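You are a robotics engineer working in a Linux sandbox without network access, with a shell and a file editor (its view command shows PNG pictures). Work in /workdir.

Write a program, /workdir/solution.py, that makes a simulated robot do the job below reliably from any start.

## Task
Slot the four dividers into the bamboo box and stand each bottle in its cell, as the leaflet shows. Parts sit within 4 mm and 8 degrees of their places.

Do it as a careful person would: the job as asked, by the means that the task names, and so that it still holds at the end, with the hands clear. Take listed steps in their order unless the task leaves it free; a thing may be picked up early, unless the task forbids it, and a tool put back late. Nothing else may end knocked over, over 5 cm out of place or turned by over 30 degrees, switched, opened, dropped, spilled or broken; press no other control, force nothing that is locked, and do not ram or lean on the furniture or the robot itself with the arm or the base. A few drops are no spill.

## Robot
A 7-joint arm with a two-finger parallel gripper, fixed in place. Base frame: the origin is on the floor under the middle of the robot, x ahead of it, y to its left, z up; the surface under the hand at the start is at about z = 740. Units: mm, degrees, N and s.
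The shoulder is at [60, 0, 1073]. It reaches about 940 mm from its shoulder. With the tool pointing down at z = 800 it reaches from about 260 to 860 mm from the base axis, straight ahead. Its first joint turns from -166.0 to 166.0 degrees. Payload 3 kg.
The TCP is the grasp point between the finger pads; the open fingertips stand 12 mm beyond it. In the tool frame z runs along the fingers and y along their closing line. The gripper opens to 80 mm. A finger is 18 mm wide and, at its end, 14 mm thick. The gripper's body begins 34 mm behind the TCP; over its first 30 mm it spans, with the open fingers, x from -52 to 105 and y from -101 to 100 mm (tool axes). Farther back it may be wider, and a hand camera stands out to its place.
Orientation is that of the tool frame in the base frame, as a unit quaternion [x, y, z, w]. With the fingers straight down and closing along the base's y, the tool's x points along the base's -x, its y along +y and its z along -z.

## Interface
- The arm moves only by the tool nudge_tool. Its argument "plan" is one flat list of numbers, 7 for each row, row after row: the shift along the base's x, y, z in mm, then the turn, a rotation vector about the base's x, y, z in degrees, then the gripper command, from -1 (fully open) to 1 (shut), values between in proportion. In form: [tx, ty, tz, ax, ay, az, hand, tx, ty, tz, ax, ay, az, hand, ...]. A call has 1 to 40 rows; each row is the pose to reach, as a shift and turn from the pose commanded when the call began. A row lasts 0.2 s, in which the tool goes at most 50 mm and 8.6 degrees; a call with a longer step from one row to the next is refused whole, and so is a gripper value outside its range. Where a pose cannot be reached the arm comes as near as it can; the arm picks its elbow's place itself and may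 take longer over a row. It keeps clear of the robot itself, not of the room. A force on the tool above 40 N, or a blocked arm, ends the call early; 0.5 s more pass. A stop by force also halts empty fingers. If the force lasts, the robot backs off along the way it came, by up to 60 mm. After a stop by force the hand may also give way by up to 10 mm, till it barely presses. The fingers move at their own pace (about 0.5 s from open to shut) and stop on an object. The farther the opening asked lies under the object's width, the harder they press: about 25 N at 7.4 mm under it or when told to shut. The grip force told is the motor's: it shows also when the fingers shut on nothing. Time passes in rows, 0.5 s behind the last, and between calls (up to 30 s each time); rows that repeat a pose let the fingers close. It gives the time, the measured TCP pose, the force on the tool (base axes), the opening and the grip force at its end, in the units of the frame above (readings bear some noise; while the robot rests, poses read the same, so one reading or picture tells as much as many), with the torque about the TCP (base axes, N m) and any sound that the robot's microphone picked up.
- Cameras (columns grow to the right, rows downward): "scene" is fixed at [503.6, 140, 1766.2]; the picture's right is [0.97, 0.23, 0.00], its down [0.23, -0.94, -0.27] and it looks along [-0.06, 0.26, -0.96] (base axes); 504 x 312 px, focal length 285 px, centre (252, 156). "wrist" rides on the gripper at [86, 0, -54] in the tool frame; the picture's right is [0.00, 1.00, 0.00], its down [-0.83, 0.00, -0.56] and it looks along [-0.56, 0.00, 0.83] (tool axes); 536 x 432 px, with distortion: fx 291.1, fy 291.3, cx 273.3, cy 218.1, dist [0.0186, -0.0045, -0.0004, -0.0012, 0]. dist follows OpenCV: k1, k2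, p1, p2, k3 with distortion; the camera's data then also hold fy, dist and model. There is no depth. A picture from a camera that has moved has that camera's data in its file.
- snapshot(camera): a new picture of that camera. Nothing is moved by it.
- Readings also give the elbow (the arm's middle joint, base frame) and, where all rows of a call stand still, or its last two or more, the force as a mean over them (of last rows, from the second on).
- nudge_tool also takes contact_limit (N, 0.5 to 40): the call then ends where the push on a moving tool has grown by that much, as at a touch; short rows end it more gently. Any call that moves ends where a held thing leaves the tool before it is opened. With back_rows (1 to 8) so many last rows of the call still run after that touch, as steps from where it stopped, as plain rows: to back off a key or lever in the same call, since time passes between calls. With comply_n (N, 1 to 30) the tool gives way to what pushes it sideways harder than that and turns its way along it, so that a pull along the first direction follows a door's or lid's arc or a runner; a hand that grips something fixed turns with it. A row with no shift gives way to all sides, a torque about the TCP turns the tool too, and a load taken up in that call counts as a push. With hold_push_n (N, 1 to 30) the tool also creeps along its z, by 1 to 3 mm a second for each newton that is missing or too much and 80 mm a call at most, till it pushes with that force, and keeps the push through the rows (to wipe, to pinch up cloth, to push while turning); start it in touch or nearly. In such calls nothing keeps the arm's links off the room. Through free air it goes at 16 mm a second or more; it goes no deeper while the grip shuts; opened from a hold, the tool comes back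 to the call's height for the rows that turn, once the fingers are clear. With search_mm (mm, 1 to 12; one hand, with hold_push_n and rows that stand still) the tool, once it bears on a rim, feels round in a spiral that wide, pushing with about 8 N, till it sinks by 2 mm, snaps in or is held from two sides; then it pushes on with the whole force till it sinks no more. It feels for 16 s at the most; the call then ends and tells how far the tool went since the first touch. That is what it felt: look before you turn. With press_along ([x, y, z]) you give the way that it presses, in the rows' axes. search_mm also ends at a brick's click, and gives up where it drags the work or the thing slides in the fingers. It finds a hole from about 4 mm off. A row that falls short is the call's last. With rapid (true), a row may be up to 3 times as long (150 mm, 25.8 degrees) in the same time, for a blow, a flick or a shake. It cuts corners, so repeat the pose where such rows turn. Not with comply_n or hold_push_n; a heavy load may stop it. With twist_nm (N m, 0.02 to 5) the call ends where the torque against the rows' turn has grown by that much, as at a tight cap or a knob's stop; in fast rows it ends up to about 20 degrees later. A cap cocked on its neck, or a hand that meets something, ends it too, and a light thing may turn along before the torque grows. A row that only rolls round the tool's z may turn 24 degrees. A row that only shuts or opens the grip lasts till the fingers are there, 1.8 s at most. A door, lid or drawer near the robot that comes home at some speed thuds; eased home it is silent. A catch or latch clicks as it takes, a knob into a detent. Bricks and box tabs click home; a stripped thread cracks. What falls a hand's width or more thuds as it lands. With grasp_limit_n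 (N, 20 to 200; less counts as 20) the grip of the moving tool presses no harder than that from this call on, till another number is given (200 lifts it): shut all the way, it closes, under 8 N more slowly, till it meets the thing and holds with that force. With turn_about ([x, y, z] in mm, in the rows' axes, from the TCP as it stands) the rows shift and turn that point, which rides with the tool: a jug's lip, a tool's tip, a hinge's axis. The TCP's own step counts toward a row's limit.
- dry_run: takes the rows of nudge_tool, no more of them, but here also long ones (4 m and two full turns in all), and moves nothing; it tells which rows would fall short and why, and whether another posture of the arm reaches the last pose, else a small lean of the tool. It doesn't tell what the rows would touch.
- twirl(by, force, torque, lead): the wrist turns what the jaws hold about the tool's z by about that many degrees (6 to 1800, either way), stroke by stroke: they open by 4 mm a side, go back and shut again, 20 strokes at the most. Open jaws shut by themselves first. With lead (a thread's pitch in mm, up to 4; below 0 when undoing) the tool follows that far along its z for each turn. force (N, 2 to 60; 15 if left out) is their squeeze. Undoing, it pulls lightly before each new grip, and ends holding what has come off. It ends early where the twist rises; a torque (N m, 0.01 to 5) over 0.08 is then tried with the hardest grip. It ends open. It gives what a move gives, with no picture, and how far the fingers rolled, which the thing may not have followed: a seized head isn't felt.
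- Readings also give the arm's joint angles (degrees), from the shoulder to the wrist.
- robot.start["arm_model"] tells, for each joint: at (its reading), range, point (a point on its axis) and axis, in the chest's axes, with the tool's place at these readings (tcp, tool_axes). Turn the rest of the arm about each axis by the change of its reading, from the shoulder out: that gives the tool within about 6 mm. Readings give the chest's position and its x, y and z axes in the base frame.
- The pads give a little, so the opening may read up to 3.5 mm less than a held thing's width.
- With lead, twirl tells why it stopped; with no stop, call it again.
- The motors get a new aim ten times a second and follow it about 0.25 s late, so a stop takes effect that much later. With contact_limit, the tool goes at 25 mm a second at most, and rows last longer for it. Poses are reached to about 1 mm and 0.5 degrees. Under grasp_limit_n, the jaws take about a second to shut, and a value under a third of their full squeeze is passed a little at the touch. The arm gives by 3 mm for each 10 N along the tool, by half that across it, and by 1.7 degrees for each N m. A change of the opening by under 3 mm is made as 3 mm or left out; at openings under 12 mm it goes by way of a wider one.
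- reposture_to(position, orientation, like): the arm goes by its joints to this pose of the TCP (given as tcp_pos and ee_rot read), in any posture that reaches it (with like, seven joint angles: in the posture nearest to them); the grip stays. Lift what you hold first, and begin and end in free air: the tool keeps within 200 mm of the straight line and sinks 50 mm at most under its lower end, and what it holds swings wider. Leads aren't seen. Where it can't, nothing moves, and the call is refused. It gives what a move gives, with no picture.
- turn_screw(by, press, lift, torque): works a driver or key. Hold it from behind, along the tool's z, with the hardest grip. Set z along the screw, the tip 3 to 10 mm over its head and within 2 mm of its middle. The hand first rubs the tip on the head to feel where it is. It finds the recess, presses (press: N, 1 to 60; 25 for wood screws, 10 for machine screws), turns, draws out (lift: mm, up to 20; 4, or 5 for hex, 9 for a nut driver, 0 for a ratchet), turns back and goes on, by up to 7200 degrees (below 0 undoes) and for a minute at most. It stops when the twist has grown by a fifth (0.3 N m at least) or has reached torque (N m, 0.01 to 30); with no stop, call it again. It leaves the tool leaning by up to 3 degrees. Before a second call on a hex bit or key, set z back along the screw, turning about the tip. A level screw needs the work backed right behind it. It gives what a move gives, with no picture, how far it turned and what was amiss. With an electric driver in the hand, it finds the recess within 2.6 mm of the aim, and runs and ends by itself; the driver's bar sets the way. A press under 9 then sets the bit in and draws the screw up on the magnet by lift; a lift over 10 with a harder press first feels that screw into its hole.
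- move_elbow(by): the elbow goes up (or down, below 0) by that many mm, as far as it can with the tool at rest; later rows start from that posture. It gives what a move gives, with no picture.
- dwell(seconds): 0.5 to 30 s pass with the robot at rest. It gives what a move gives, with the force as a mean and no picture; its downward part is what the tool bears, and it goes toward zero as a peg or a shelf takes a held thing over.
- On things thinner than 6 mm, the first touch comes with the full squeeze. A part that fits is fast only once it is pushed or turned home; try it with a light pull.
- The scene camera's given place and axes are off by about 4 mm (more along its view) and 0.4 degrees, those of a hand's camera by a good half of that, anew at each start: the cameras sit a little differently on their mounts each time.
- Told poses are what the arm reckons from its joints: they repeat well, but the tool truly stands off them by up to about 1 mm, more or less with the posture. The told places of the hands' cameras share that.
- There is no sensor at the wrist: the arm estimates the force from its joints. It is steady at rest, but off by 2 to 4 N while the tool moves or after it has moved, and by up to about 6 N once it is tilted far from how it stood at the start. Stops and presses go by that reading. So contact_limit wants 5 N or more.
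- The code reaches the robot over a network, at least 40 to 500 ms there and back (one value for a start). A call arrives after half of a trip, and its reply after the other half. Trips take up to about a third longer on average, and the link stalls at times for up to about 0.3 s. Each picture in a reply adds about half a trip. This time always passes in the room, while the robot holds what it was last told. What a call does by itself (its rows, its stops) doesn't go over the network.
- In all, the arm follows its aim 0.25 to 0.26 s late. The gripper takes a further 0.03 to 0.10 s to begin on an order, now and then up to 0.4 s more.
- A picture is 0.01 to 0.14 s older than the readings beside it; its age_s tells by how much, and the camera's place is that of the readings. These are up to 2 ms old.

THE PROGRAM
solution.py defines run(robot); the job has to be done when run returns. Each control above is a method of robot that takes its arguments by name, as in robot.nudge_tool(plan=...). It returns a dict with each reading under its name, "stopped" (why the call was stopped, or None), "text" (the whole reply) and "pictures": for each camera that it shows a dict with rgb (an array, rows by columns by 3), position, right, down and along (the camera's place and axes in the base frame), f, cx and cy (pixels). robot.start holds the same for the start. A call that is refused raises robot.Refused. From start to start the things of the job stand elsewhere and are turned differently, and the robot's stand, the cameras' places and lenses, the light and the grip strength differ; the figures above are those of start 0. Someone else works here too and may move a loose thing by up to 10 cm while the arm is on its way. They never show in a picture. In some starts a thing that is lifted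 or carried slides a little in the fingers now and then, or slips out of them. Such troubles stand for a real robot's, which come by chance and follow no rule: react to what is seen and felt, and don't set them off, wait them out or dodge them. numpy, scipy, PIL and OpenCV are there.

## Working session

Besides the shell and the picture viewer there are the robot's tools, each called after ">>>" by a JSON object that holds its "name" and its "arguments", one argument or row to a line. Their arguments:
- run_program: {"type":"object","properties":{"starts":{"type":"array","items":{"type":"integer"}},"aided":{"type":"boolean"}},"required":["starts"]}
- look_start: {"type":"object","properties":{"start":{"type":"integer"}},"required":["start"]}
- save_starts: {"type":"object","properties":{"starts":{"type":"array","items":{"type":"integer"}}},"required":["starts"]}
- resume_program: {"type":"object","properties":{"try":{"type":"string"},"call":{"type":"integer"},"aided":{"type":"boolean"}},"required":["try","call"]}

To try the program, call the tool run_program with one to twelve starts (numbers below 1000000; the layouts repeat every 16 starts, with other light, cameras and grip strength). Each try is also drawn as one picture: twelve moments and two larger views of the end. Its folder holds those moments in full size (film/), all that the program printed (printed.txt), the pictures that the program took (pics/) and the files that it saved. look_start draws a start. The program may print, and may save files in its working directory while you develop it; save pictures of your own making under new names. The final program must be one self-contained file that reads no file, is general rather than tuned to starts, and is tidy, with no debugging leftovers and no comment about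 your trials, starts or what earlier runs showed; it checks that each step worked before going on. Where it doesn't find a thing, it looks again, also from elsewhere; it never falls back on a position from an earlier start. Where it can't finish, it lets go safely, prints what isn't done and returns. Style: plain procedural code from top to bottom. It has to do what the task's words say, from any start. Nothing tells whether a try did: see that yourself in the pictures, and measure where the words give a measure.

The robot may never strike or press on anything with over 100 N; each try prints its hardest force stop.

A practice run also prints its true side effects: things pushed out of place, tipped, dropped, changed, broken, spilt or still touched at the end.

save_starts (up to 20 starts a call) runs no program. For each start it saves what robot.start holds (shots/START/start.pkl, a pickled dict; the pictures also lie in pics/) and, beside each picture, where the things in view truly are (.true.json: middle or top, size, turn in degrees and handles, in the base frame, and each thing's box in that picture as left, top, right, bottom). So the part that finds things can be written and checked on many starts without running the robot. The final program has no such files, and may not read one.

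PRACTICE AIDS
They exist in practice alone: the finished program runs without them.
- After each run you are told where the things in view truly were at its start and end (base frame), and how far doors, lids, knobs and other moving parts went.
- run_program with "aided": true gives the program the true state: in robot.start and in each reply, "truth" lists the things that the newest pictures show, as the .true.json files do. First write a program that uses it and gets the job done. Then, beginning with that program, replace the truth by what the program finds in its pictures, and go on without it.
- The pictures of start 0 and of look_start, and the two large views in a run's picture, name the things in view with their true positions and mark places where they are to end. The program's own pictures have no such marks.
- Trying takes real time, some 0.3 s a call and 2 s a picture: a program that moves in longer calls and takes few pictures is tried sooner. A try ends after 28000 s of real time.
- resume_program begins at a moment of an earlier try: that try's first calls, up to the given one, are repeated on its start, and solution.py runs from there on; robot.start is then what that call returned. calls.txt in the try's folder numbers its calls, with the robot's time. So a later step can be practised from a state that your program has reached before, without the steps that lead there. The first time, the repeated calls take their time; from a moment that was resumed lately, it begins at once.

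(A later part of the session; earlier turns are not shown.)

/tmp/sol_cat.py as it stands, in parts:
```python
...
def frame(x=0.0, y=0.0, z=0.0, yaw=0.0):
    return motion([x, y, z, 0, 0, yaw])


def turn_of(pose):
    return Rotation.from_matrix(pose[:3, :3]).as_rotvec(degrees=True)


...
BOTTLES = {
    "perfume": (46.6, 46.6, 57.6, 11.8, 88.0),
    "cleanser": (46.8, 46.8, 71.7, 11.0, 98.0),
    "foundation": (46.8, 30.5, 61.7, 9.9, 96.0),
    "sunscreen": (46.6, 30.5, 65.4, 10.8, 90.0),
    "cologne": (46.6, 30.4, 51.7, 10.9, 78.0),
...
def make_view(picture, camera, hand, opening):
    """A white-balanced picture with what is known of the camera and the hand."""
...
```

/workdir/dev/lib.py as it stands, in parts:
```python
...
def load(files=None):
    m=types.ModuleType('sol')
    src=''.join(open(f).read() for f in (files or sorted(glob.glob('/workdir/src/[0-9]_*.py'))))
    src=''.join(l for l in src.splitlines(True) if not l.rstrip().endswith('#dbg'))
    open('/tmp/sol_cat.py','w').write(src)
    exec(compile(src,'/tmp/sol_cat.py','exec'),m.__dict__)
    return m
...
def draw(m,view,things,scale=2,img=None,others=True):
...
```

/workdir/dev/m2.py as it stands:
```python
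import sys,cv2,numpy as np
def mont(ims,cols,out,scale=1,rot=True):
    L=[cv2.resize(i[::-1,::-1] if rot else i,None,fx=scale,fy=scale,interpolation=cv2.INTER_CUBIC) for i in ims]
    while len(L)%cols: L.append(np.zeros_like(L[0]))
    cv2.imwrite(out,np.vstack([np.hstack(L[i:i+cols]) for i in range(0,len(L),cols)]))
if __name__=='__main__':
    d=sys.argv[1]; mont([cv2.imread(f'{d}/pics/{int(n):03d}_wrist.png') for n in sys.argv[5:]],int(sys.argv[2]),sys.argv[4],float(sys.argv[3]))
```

```bash
cd /workdir && cut -c1-190 runs/008_start4/dbg.txt | sed -n '10,110p'
```

```text
8 c6 p2 survey cologne 0.47 TRUE d=[-0.7  0.1 -0. ] yaw=7.3 tilt=0/0.0
8 c6 p2 survey hair oil 0.36 TRUE d=[-0.9  1.  -0. ] yaw=-4.9 tilt=0/0.0
8 c6 p2 survey red polish 0.33 TRUE d=[-0.7 -2.8 -0. ] yaw=-36.5 tilt=0/0.0
8 c6 p2 survey pink polish 0.63 TRUE d=[-1.4  0.  -0. ] yaw=-0.8 tilt=0/0.0
20 c7 p2 move [ 284.2  153.5 -165.4    4.1   -5.   -86.3] err [ 0.37  0.49  0.19 -0.22  0.35 -0.07] F [-1.8, -0.2, 1.2] w 80.0 
25 c9 p3 move [ 15.3  43.1  -3.1 -15.8  13.  104. ] err [-0.08  0.31  0.5   0.36 -0.28  0.06] F [-0.1, 0.7, -0.6] w 80.0 
30 c11 p4 move [ 32.3 -32.7   3.8   8.4  18.7 104.1] err [-0.13 -0.22 -0.11 -0.25  0.06 -0.24] F [-0.4, 0.1, 0.4] w 80.0 
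30 c12 p5 calibrate [np.float64(0.89), np.float64(0.8)] [0.92 0.95 0.91] [ 0.52  0.74 -2.27 -0.05  0.09  0.14] TRUE d=[-0.1  0.3 -0. ] yaw=0.4 tilt=0/0.0
30 c12 p5 ===== long divider
30 c12 p5 grasp long divider [ 36.  -0. -39.   0.   0.   0.] 180 rolls 62 42
36 c13 p5 move [-167.1  103.5  -15.4    0.3    0.1  -73.1] err [ 0.23  0.16 -0.3   0.06 -0.15  0.4 ] F [0.4, -0.3, 0.3] w 80.0 
37 c14 p5 move [14.8 48.  -0.3 -0.2 -0.1  0.4] err [-0.83  0.01 -0.3   0.02 -0.26 -0.21] F [-0.1, -0.8, -0.3] w 80.0 
37 c15 p6 measure long divider 0.36 TRUE d=[-4.7 -0.5  0. ] yaw=0.1 tilt=0/0.0
40 c16 p6 move [  -3.8    0.2 -120.3   -0.    -0.1    0.4] err [ 0.17 -0.38 -0.1   0.02 -0.26 -0.09] F [0.1, 1.2, 0.3] w 27.5 
40 c17 p7 measure long divider 0.35 TRUE d=[-4. -0.  0.] yaw=0.2 tilt=0/0.0
41 c18 p7 move [  0.6  -0.4 -14.1  -0.   -0.1  -0.1] err [ 0.19 -0.4  -0.1   0.39  0.34 -0.15] F [-0.2, 1.6, 0.3] w 27.5 
43 c19 p7 move [ -0.4  -0.2 -28.1  -0.    0.5  -0.1] err [-0.16 -0.05 -0.3   0.02 -0.26 -0.04] F [-0.4, 0.7, 0.7] w 27.5 
44 c20 p7 shut 5.0 32.8 [-0.3, 0.8, 1.4]
46 c21 p7 move [ 0.  0. 30. -0.  0. -0.] err [-0.5   0.07 -0.4   0.   -0.    0.  ] F [-1.1, -0.2, -1.1] w 5.0 
47 c22 p7 move [  0.    0.  132.5  -0.    0.   -0. ] err [ 0.57  0.14  0.6   0.   -0.    0.15] F [-0.1, -0.4, -0.4] w 5.0 
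48 c23 p7 move [-14.6 -47.8   0.6   0.    0.   -0. ] err [ 0.2   0.34 -0.2  -0.    0.   -0.15] F [-0.1, 1.2, -0.6] w 5.0 
51 c24 p7 move [ 145.9 -149.4   -0.2   -0.    -0.   -36.3] err [-0.29 -0.38 -0.1  -0.49  0.06 -0.51] F [-0.1, 0.6, -0.5] w 5.0 
51 c25 p8 held long divider 0.84 93 change [ 3.   -0.23  0.1  -0.31 -1.    0.08] TRUE d=[-0.5  0.2 -0.1] yaw=-0.1 tilt=0/1.3
51 c25 p8 measure box 0.82 TRUE d=[-0.   0.3 -0. ] yaw=0.4 tilt=0/0.0
54 c26 p8 move [  -1.1    2.  -121.5    1.2   -0.5   -0.5] err [-0.21  0.3   0.02 -0.09  0.14  0.21] F [-0.1, -0.2, 0.1] w 5.0 
54 c27 p9 held long divider 0.77 86 change [ 0.24  0.04 -0.05  0.13 -0.17  0.03] TRUE d=[-0.8 -0.  -0.6] yaw=0.3 tilt=1/0.4
54 c27 p9 measure box 0.61 TRUE d=[-5.   0.5  0. ] yaw=0.3 tilt=0/0.0
56 c28 p9 move [ 0.1  5.  -3.7  0.4 -0.   0.1] err [-0.31 -0.62 -0.6   0.07 -0.18  0.08] F [-1.1, -0.8, 1.1] w 5.0 
57 c29 p9 move [-0.6 -0.4 -4.6 -0.2  0.   0.1] err [-0.27  0.7   0.69  0.07 -0.18  0.08] F [-0.6, 0.8, 0.3] w 5.0 
58 c30 p9 move [ 0.7 -0.2 -2.3 -0.2  0.   0.1] err [-0.31 -0.52 -0.1   0.04  0.31  0.08] F [-1.3, -0.6, -0.4] w 5.0 
59 c31 p9 move [-0.5 -0.4  2.9  0.3  0.1  0.1] err [ 0.64 -0.18 -0.43  0.07 -0.18  0.08] F [-1.0, 1.8, -0.6] w 5.0 
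60 c32 p9 move [-0.3  0.6 -3.4 -0.2  0.   0.1] err [ 0.62  0.12  0.37  0.07 -0.18  0.08] F [-1.0, 0.6, -0.1] w 5.0 
61 c33 p9 move [ 0.   0.6 -3.6 -0.2  0.   0.1] err [-0.97 -0.32 -0.79  0.04  0.14 -0.49] F [-0.9, -0.3, -0.1] w 5.0 
62 c34 p9 move [-0.2 -1.  -7.8  0.1  0.1 -0.5] err [ 0.51  0.61 -1.13 -0.16 -0.28 -0.16] F [-0.3, -0.4, 4.2] w 5.0 
62 c35 p9 TEXT time: 64.4 | tcp_pos: [407.5, 521.7, 797.0] | ee_rot: [0.756, -0.654, -0.009, -0.009] | force: [-1.2, 0.5, 1.4] | ft_torque: [0.09, -0.27, 0.08] | width: 5.0 | gripper_force: 
64 c35 p9 move [  0.5   0.6 -24.1  -0.3  -0.2  -0.2] err [ -0.26   0.29 -13.41  -0.1   -0.03  -0.  ] F [-1.2, 0.5, 1.4] w 5.0 stopped in row 7: the force on the tool changed by as much as wa
66 c37 p10 move [-0.  -0.1 31.7  0.2 -0.1 -0. ] err [ 0.67  1.03 -0.03 -0.02  0.06  0.48] F [-0.7, 0.7, -0.2] w 5.0 
66 c38 p11 held long divider 0.76 84 change [-11.51  -0.03  16.01   0.54  19.19   0.37] TRUE d=[-1.9 -0.3  9.8] yaw=0.2 tilt=9/19.2
66 c38 p11 measure box 0.51 TRUE d=[-3.4  0.2  0. ] yaw=0.2 tilt=0/0.0
68 c39 p11 move [  1.   -2.3  -6.6 -19.   -2.2  -0.1] err [-0.64 -0.71 -0.63  0.36  0.01 -0.03] F [0.4, 1.9, 0.8] w 5.0 
69 c40 p11 move [-0.6 -0.9 -4.4 -0.   0.3 -0.1] err [-0.15  0.11  0.79 -0.17 -0.11 -0.28] F [0.1, 0.9, 0.8] w 5.0 
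70 c41 p11 move [ 0.1  0.1 -2.2 -0.1 -0.3 -0.2] err [-0.13  0.59  0.17  0.15  0.01  0.26] F [-0.2, 1.3, 1.3] w 5.0 
71 c42 p11 move [ 0.6  0.   3.2 -0.   0.2  0.2] err [ 0.43 -0.55 -0.07 -0.17 -0.11 -0.28] F [-0.3, 1.0, -0.4] w 5.0 
72 c43 p11 move [-0.6  0.3 -3.2 -0.1 -0.3 -0.2] err [-0.08  0.38 -0.23  0.12  0.17  0.42] F [-1.2, 1.6, 0.1] w 5.0 
73 c44 p11 move [ 0.4 -0.1 -4.2  0.1  0.3  0.4] err [-0.27 -0.34  0.02 -0.17 -0.11 -0.28] F [0.8, 1.0, 0.7] w 5.0 
73 c45 p11 TEXT time: 74.8 | tcp_pos: [408.3, 519.2, 806.7] | ee_rot: [0.746, -0.649, 0.112, 0.101] | force: [-1.9, 0.9, 3.1] | ft_torque: [-0.19, -0.35, 0.13] | width: 5.0 | gripper_force: 
75 c45 p11 move [-0.3 -0.3 -6.9 -0.1 -0.3 -0.2] err [ 0.29 -0.47 -2.64  0.   -0.43 -0.17] F [-1.9, 0.9, 3.1] w 5.0 stopped in row 3: the force on the tool changed by as much as was asked; th
76 c47 p12 move [-0.1 -0.3 19.5 -0.2 -0.  -0.2] err [ 0.44  0.17  0.25 -0.3   0.55  0.27] F [-0.9, 0.7, -0.6] w 5.0 
76 c48 p13 held long divider 0.86 95 change [ 0.23  0.1   1.   -0.2  -0.06 -0.23] TRUE d=[-4.6 -0.1  8.7] yaw=0.6 tilt=10/0.8
76 c48 p13 measure box 0.71 TRUE d=[-0.8  0.8  0.1] yaw=0.2 tilt=0/0.0
78 c49 p13 move [ 0.7 -2.  -5.1  0.7 -0.3  0.6] err [-0.51  0.59 -0.39  0.44 -0.23  0.2 ] F [-0.2, 0.5, 0.6] w 5.0 
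79 c50 p13 move [ 0.7 -0.5 -4.2 -0.3  0.4  0.1] err [ 0.13 -0.32  0.03 -0.06  0.14 -0.46] F [0.7, 2.3, 1.3] w 5.0 
80 c51 p13 move [-0.3  0.1 -3.   0.2 -0.2 -0.4] err [ 0.15 -0.39  0.66 -0.21  0.06  0.01] F [0.5, 0.9, 1.3] w 5.0 
81 c52 p13 move [-0.4  0.3  3.6  0.1 -0.2  0.1] err [ 0.4  -0.18  0.11 -0.03 -0.28  0.05] F [0.3, 0.6, 0.0] w 5.0 
82 c53 p13 move [-0.2  0.4 -3.  -0.3 -0.1  0.1] err [ 0.02  0.25 -0.53  0.1   0.07  0.15] F [0.0, 1.3, 1.1] w 5.0 
83 c54 p13 move [ 0.3 -0.1 -4.5  0.   0.1  0.1] err [-0.82  0.18  0.46  0.1   0.07  0.15] F [-0.3, 0.4, 0.4] w 5.0 
83 c55 p13 TEXT time: 84.6 | tcp_pos: [409.2, 516.1, 807.0] | ee_rot: [0.745, -0.65, 0.116, 0.1] | force: [-0.3, 1.5, 3.3] | ft_torque: [-0.1, -0.06, -0.01] | width: 5.0 | gripper_force: 33.
85 c55 p13 move [ 0.3 -0.6 -6.3  0.   0.1  0.1] err [ 1.43 -0.4  -3.65  0.1  -0.1   0.23] F [-0.3, 1.5, 3.3] w 5.0 stopped in row 3: the force on the tool changed by as much as was asked; th
86 c57 p14 move [-0.5  0.4 17.9 -0.   0.2  0.1] err [-0.06  0.67  0.18 -0.19 -0.21 -0.55] F [-0.5, 1.1, -0.1] w 5.0 
86 c58 p15 held long divider 0.87 97 change [ 0.05 -0.02  0.33 -0.05 -0.02 -0.01] TRUE d=[-4.7 -0.2  9.5] yaw=0.6 tilt=9/0.4
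86 c58 p15 measure box 0.76 TRUE d=[-0.2  0.6  0.1] yaw=0.3 tilt=0/0.0
87 c59 p15 move [ 0.2 -0.6 -4.4 -0.  -0.4 -0.3] err [-0.3   0.32  0.19 -0.05  0.    0.21] F [-0.1, 1.2, 0.4] w 5.0 
88 c60 p15 move [ 0.4 -0.2 -3.7 -0.   0.   0.2] err [-0.12  0.45  0.24  0.19  0.01 -0.25] F [-0.7, 1.4, 0.6] w 5.0 
90 c61 p15 move [ 0.5  0.  -2.7 -0.   0.1 -0.3] err [ 0.07 -0.75 -0.12  0.11  0.01  0.23] F [1.2, 0.9, 0.8] w 5.0 
91 c62 p15 move [-0.7 -0.1  2.9 -0.   0.2  0.2] err [-0.24  0.31 -0.32 -0.43 -0.12  0.07] F [0.1, 0.7, -0.4] w 5.0 
92 c63 p15 move [ 0.4 -0.3 -3.2 -0.1 -0.4  0.2] err [ 0.22 -0.74 -0.28  0.09  0.09 -0.19] F [0.2, 1.3, 0.1] w 5.0 
93 c64 p15 move [-0.7  0.  -4.3  0.1  0.  -0.2] err [-0.36  0.64  0.59  0.19  0.01 -0.25] F [-0.1, 1.4, 1.6] w 5.0 
93 c65 p15 TEXT time: 94.2 | tcp_pos: [408.9, 515.9, 806.9] | ee_rot: [0.745, -0.649, 0.117, 0.101] | force: [-0.4, 0.9, 0.7] | ft_torque: [0.13, -0.24, 0.04] | width: 5.0 | gripper_force: 3
94 c65 p15 move [ 0.7 -0.1 -6.3 -0.   0.1 -0.3] err [ 1.12 -0.27 -3.98  0.03  0.09  0.22] F [-0.4, 0.9, 0.7] w 5.0 stopped in row 3: the force on the tool changed by as much as was asked; th
97 c69 p17 move [ 0.  0. 35.  0.  0. -0.] err [ 0.19  0.35  0.58 -0.   -0.    0.  ] F [-1.3, 1.5, 0.2] w 14.1 
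99 c70 p17 move [  0.    0.  108.6   0.    0.   -0. ] err [ 0.21 -0.   -0.67 -0.   -0.    0.  ] F [0.1, 2.0, -0.1] w 80.0 
99 c71 p18 ===== short divider 1
99 c71 p18 grasp short divider 1 [-25.   0. -39.  -0.   8.  -0.] 180 rolls 56 127
101 c72 p18 move [-208.4  163.3   -1.1    8.9    4.5   36.7] err [-0.29  0.26  1.07 -0.39 -0.01  0.1 ] F [-0.4, 0.9, 0.1] w 80.0 
102 c73 p18 move [10.4 49.1  1.1  0.3 -0.3  0.2] err [ 0.6   0.02 -0.82  0.35 -0.06 -0.21] F [-0.6, 0.2, 0.4] w 80.0 
102 c74 p19 measure short divider 1 0.53 TRUE d=[-0.2  0.5  0. ] yaw=0.2 tilt=0/0.0
105 c75 p19 move [  -2.1   -2.2 -121.6   -0.2    0.3    0.3] err [-1.12  0.2  -0.16  0.15 -0.12  0.01] F [0.1, 0.4, -0.6] w 26.6 
105 c76 p20 measure short divider 1 0.59 TRUE d=[-0.4  0.3  0. ] yaw=0.1 tilt=0/0.0
106 c77 p20 move [  0.4  -0.3 -13.9  -0.   -0.   -0.1] err [ 0.61 -0.32  0.19  0.16 -0.12 -0.08] F [-0.6, 0.0, 0.3] w 26.6 
108 c78 p20 move [ -0.7   0.2 -27.9  -0.2   0.   -0.1] err [-0.15 -0.11 -0.02  0.16 -0.12 -0.08] F [0.1, 2.4, 0.8] w 26.6 
109 c79 p20 shut 5.0 32.7 [-0.8, 1.0, 0.6]
111 c80 p20 move [ 0.  0. 30.  0. -0.  0.] err [-0.49 -0.28  0.43  0.    0.   -0.  ] F [0.6, 1.0, -1.0] w 5.0 
113 c81 p20 move [  0.    0.  133.2   0.   -0.    0. ] err [ 0.17  0.78 -0.68  0.    0.   -0.  ] F [0.0, 0.5, -0.6] w 5.0 
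114 c82 p20 move [ -8.  -39.2   0.    0.   -0.    0. ] err [ 0.15 -0.27  0.93  0.11 -0.04  0.01] F [0.6, 2.1, -0.6] w 5.0 
116 c83 p20 move [180.6 -97.6   0.2   0.3   0.   53.6] err [ 0.15 -0.88 -0.18 -0.05  0.06  0.22] F [-1.8, 1.4, -0.9] w 5.0 
116 c84 p21 held short divider 1 0.88 130 change [-0.3   0.17 -0.23 -0.06  1.03 -0.29] TRUE d=[-0.2  0.5  0. ] yaw=-0.2 tilt=0/1.0
116 c84 p21 measure box 0.88 TRUE d=[-0.   0.8  0.1] yaw=0.3 tilt=0/0.0
119 c85 p21 move [  -0.1   -1.1 -105.4    0.3   -1.     0.5] err [-0.26  0.89  0.1   0.05 -0.03  0.01] F [0.2, 0.9, 0.3] w 5.0 
119 c86 p22 held short divider 1 0.84 124 change [-0.08 -0.11 -0.07  0.07  0.08  0.69] TRUE d=[-0.5 -0.1  0.2] yaw=-0.1 tilt=1/0.0
119 c86 p22 measure box 0.78 TRUE d=[-0.7  0.4  0.1] yaw=0.3 tilt=0/0.0
121 c87 p22 move [-0.2  1.8 -4.1  0.  -0.  -0.7] err [ 1.02 -0.46  0.15  0.06 -0.13 -0.09] F [0.7, -0.6, 1.5] w 5.0 
122 c88 p22 move [-1.  -0.6 -4.  -0.  -0.1 -0.1] err [-0.64  0.21 -0.31  0.07 -0.12 -0.21] F [0.4, 0.2, 0.4] w 5.0 
123 c89 p22 move [ 0.6  0.3 -3.2 -0.  -0.1 -0.2] err [-0.34 -0.43  0.95  0.07 -0.12 -0.21] F [0.2, 1.0, 0.8] w 5.0 
125 c90 p22 move [  0.2  -0.4 -12.   -0.   -0.1  -0.2] err [-0.16  0.05 -1.25 -0.24  0.44  0.34] F [-0.4, 1.1, 0.2] w 5.0 
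126 c91 p22 move [ 0.3  0.1 -4.2  0.1  0.5  0.4] err [-0.21  0.39  0.67  0.07 -0.12 -0.09] F [0.5, 0.0, 1.3] w 5.0 
127 c92 p22 move [ 0.   0.4 -3.3 -0.  -0.1 -0.1] err [ 1.07  0.1  -1.96  0.05  0.11 -0.1 ] F [0.2, -2.0, 4.8] w 5.0 
127 c93 p22 TEXT time: 128.6 | tcp_pos: [381.0, 588.9, 814.1] | ee_rot: [0.994, 0.069, 0.08, -0.008] | force: [-0.4, 0.5, -0.3] | ft_torque: [-0.03, -0.13, -0.01] | width: 5.0 | gripper_forc
129 c93 p22 move [-0.8  0.  -9.1 -0.   0.1 -0.1] err [ 1.96  0.1  -6.99  0.15  0.23  0.03] F [-0.4, 0.5, -0.3] w 5.0 stopped in row 3: the force on the tool changed by as much as was asked; 
130 c95 p23 move [-0.6  0.3 30.6 -0.1  0.2  0.1] err [-0.06 -0.71  0.09 -0.16 -0.37  0.01] F [0.1, 0.6, -0.5] w 5.0 
130 c96 p24 held short divider 1 0.83 120 change [-0.02  0.03 -0.17  0.1  -0.05 -0.08] TRUE d=[-0.8  0.2 -0.4] yaw=0.2 tilt=1/0.3
130 c96 p24 measure box 0.84 TRUE d=[-0.9  0.6  0.1] yaw=0.2 tilt=0/0.0
```

```bash
cd /workdir/dev && cat >> lib.py <<'EOF'
def run_log(m,d):
    L=pickle.load(open(glob.glob(f'/workdir/runs/{d}*/log.pkl')[0] if '/' not in d else d+'/log.pkl','rb'))
    return L
def view_of(m,e):
    p=dict(e['pic']); p['rgb']=cv2.imdecode(p['rgb'],cv2.IMREAD_COLOR)
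    return m.make_view(p,e['camera'],e['hand'],e['opening'])
def true_pose(m,e,name):
    t=e['truth'][name]; h=t['size'][2]/2 if not t['tilt'] else (m.BOTTLES[name][4]/2 if name in m.BOTTLES else 23)
    return m.frame(t['centre'][0],t['centre'][1],t['centre'][2]-h,t['yaw'])
def vec(m,p): return np.r_[p[:3,3],m.turn_of(p)]
np.set_printoptions(precision=2,suppress=True,linewidth=200)
EOF
cat > show.py <<'EOF'
from lib import *
m=load()
L=run_log(m,sys.argv[1]); ims=[]
for a in sys.argv[4:]:
    k=int(a.rstrip('r')); e=L[k]; v=view_of(m,e)
    P=dict(L[min(k+1,len(L)-1)]['poses'])
    if e['held'] and L[min(k+1,len(L)-1)]['held']:
        n=L[k+1]; P[e['held']]=e['hand']@np.linalg.inv(n['hand'])@n['poses'][e['held']]
    else: P={**P,**({e['held']:e['poses'][e['held']]} if e['held'] else {})}
    for n in list(P):
        if n==L[min(k+1,len(L)-1)]['held'] and not e['held']: P[n]=e['poses'][n]
    ims.append(draw(m,v,{} if a.endswith('r') else P,2))
mont(ims,int(sys.argv[2]),'/workdir/dev/a.png',float(sys.argv[3])/2)
EOF
python3 show.py 008_start4 2 1.7 6 7 9 11
```

```text
(no output)
```

View /workdir/dev/a.png

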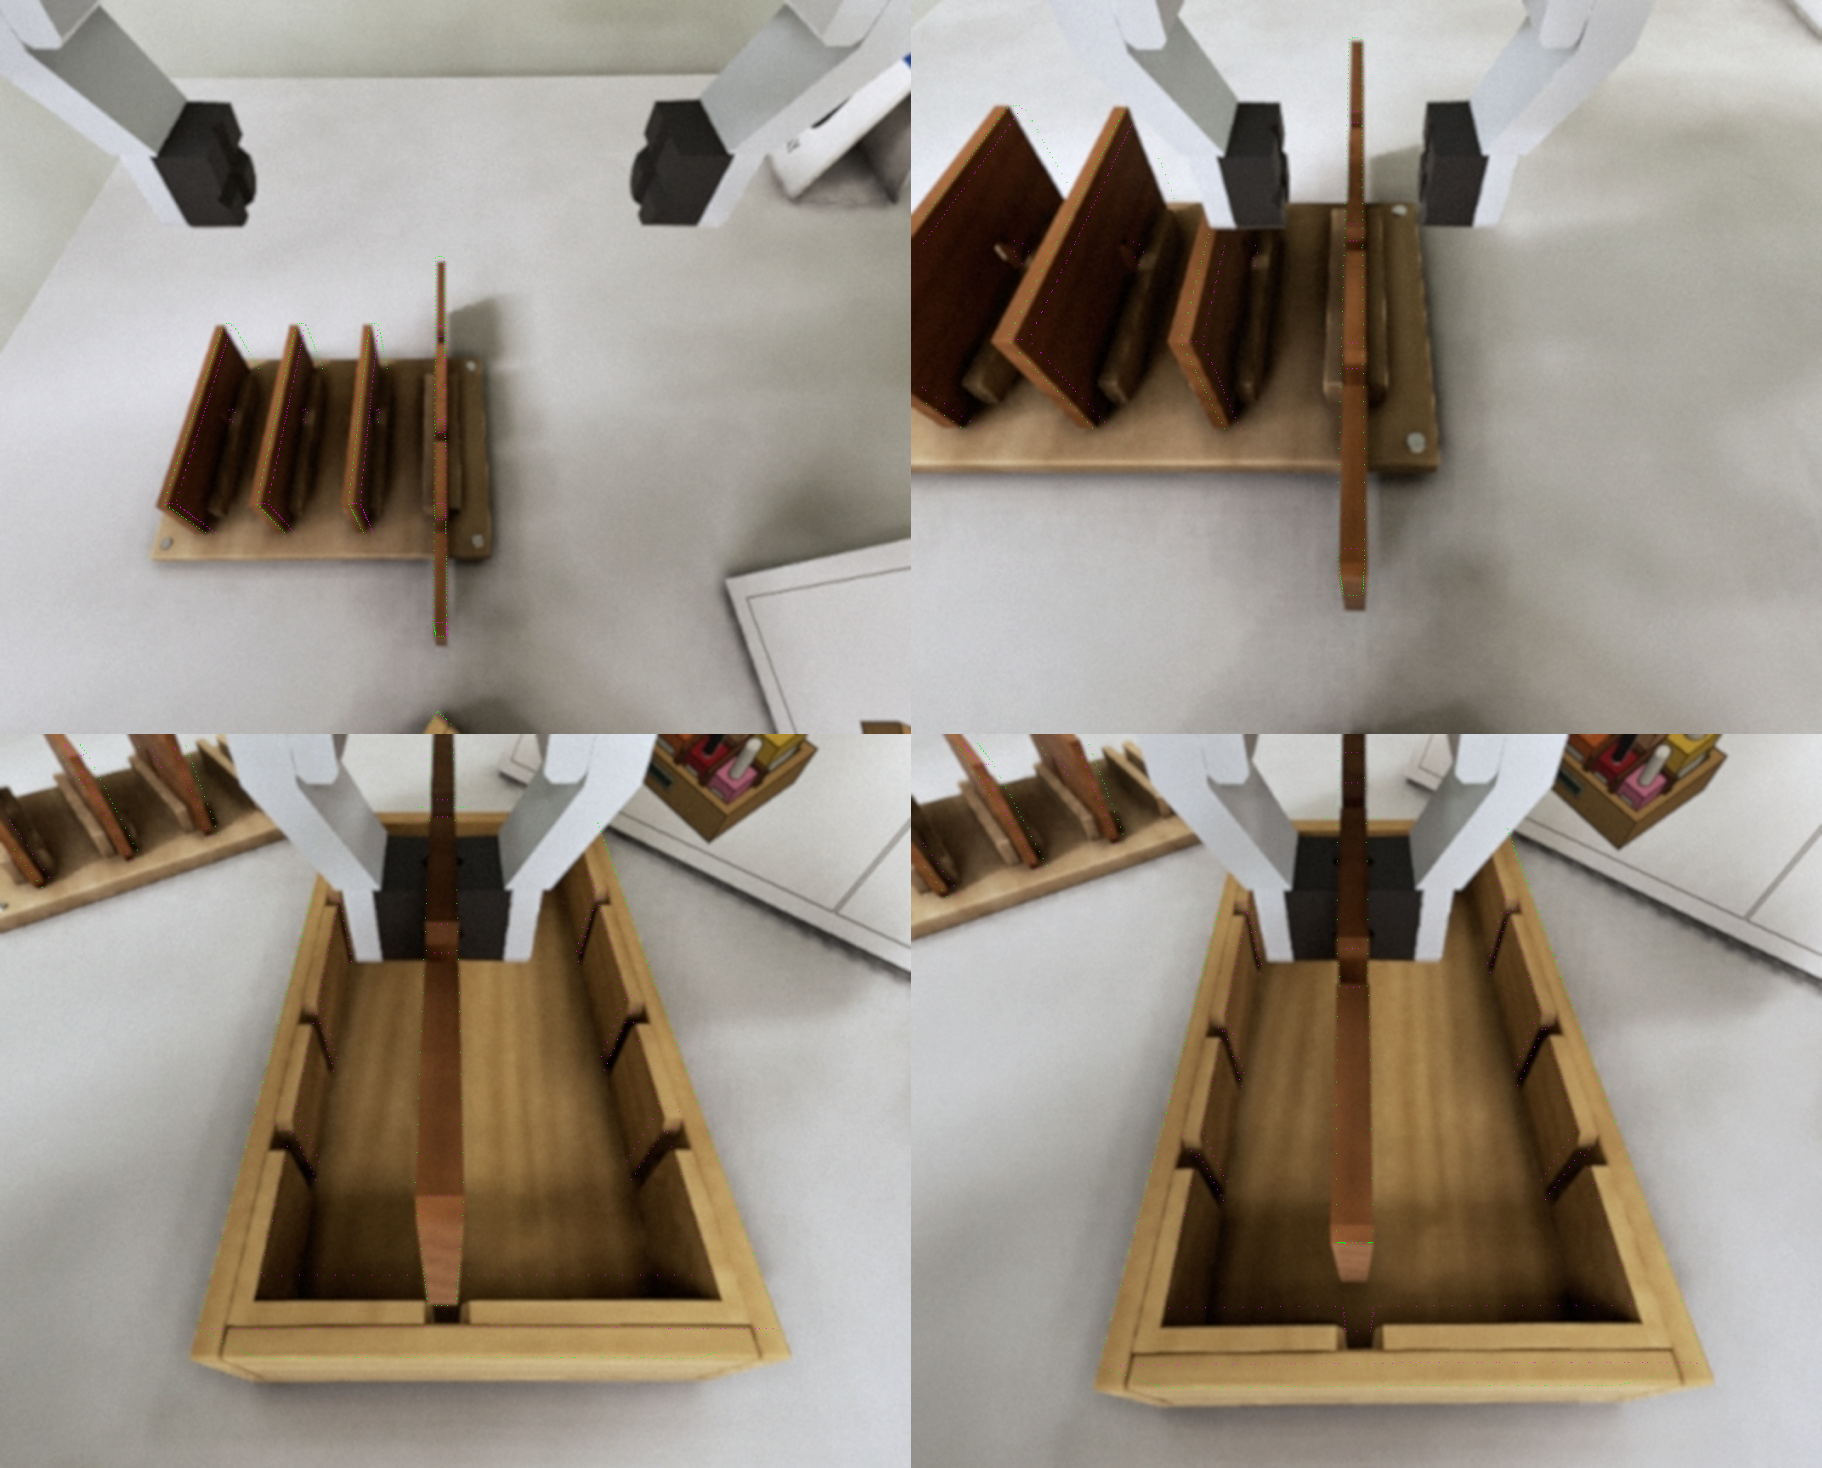

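```bash
cd /workdir/dev && cat > t8.py <<'EOF'
from lib import *
m=load()
L=run_log(m,'008_start4')
def crop(k,x0,x1,y0,y1,s=5):
    v=view_of(m,L[k]); im=np.clip(v['rgb']*230,0,255).astype(np.uint8)[::-1,::-1,::-1]
    return cv2.resize(im[y0:y1,x0:x1],None,fx=s,fy=s,interpolation=cv2.INTER_CUBIC)
ims=[crop(9,220,300,90,170),crop(9,220,300,295,375),crop(9,345,425,200,280),crop(10,220,300,90,170),crop(22,220,300,340,420),crop(23,220,300,340,420),crop(23,220,300,130,210),crop(7,110,190,110,190)]
mont(ims,4,'a.png',1,False)
EOF
python3 t8.py; python3 show.py 008_start4 3 1 10r 12r 17r 22r 23r 31r; cp a.png b.png; python3 t8.py
```

```text
(no output)
```

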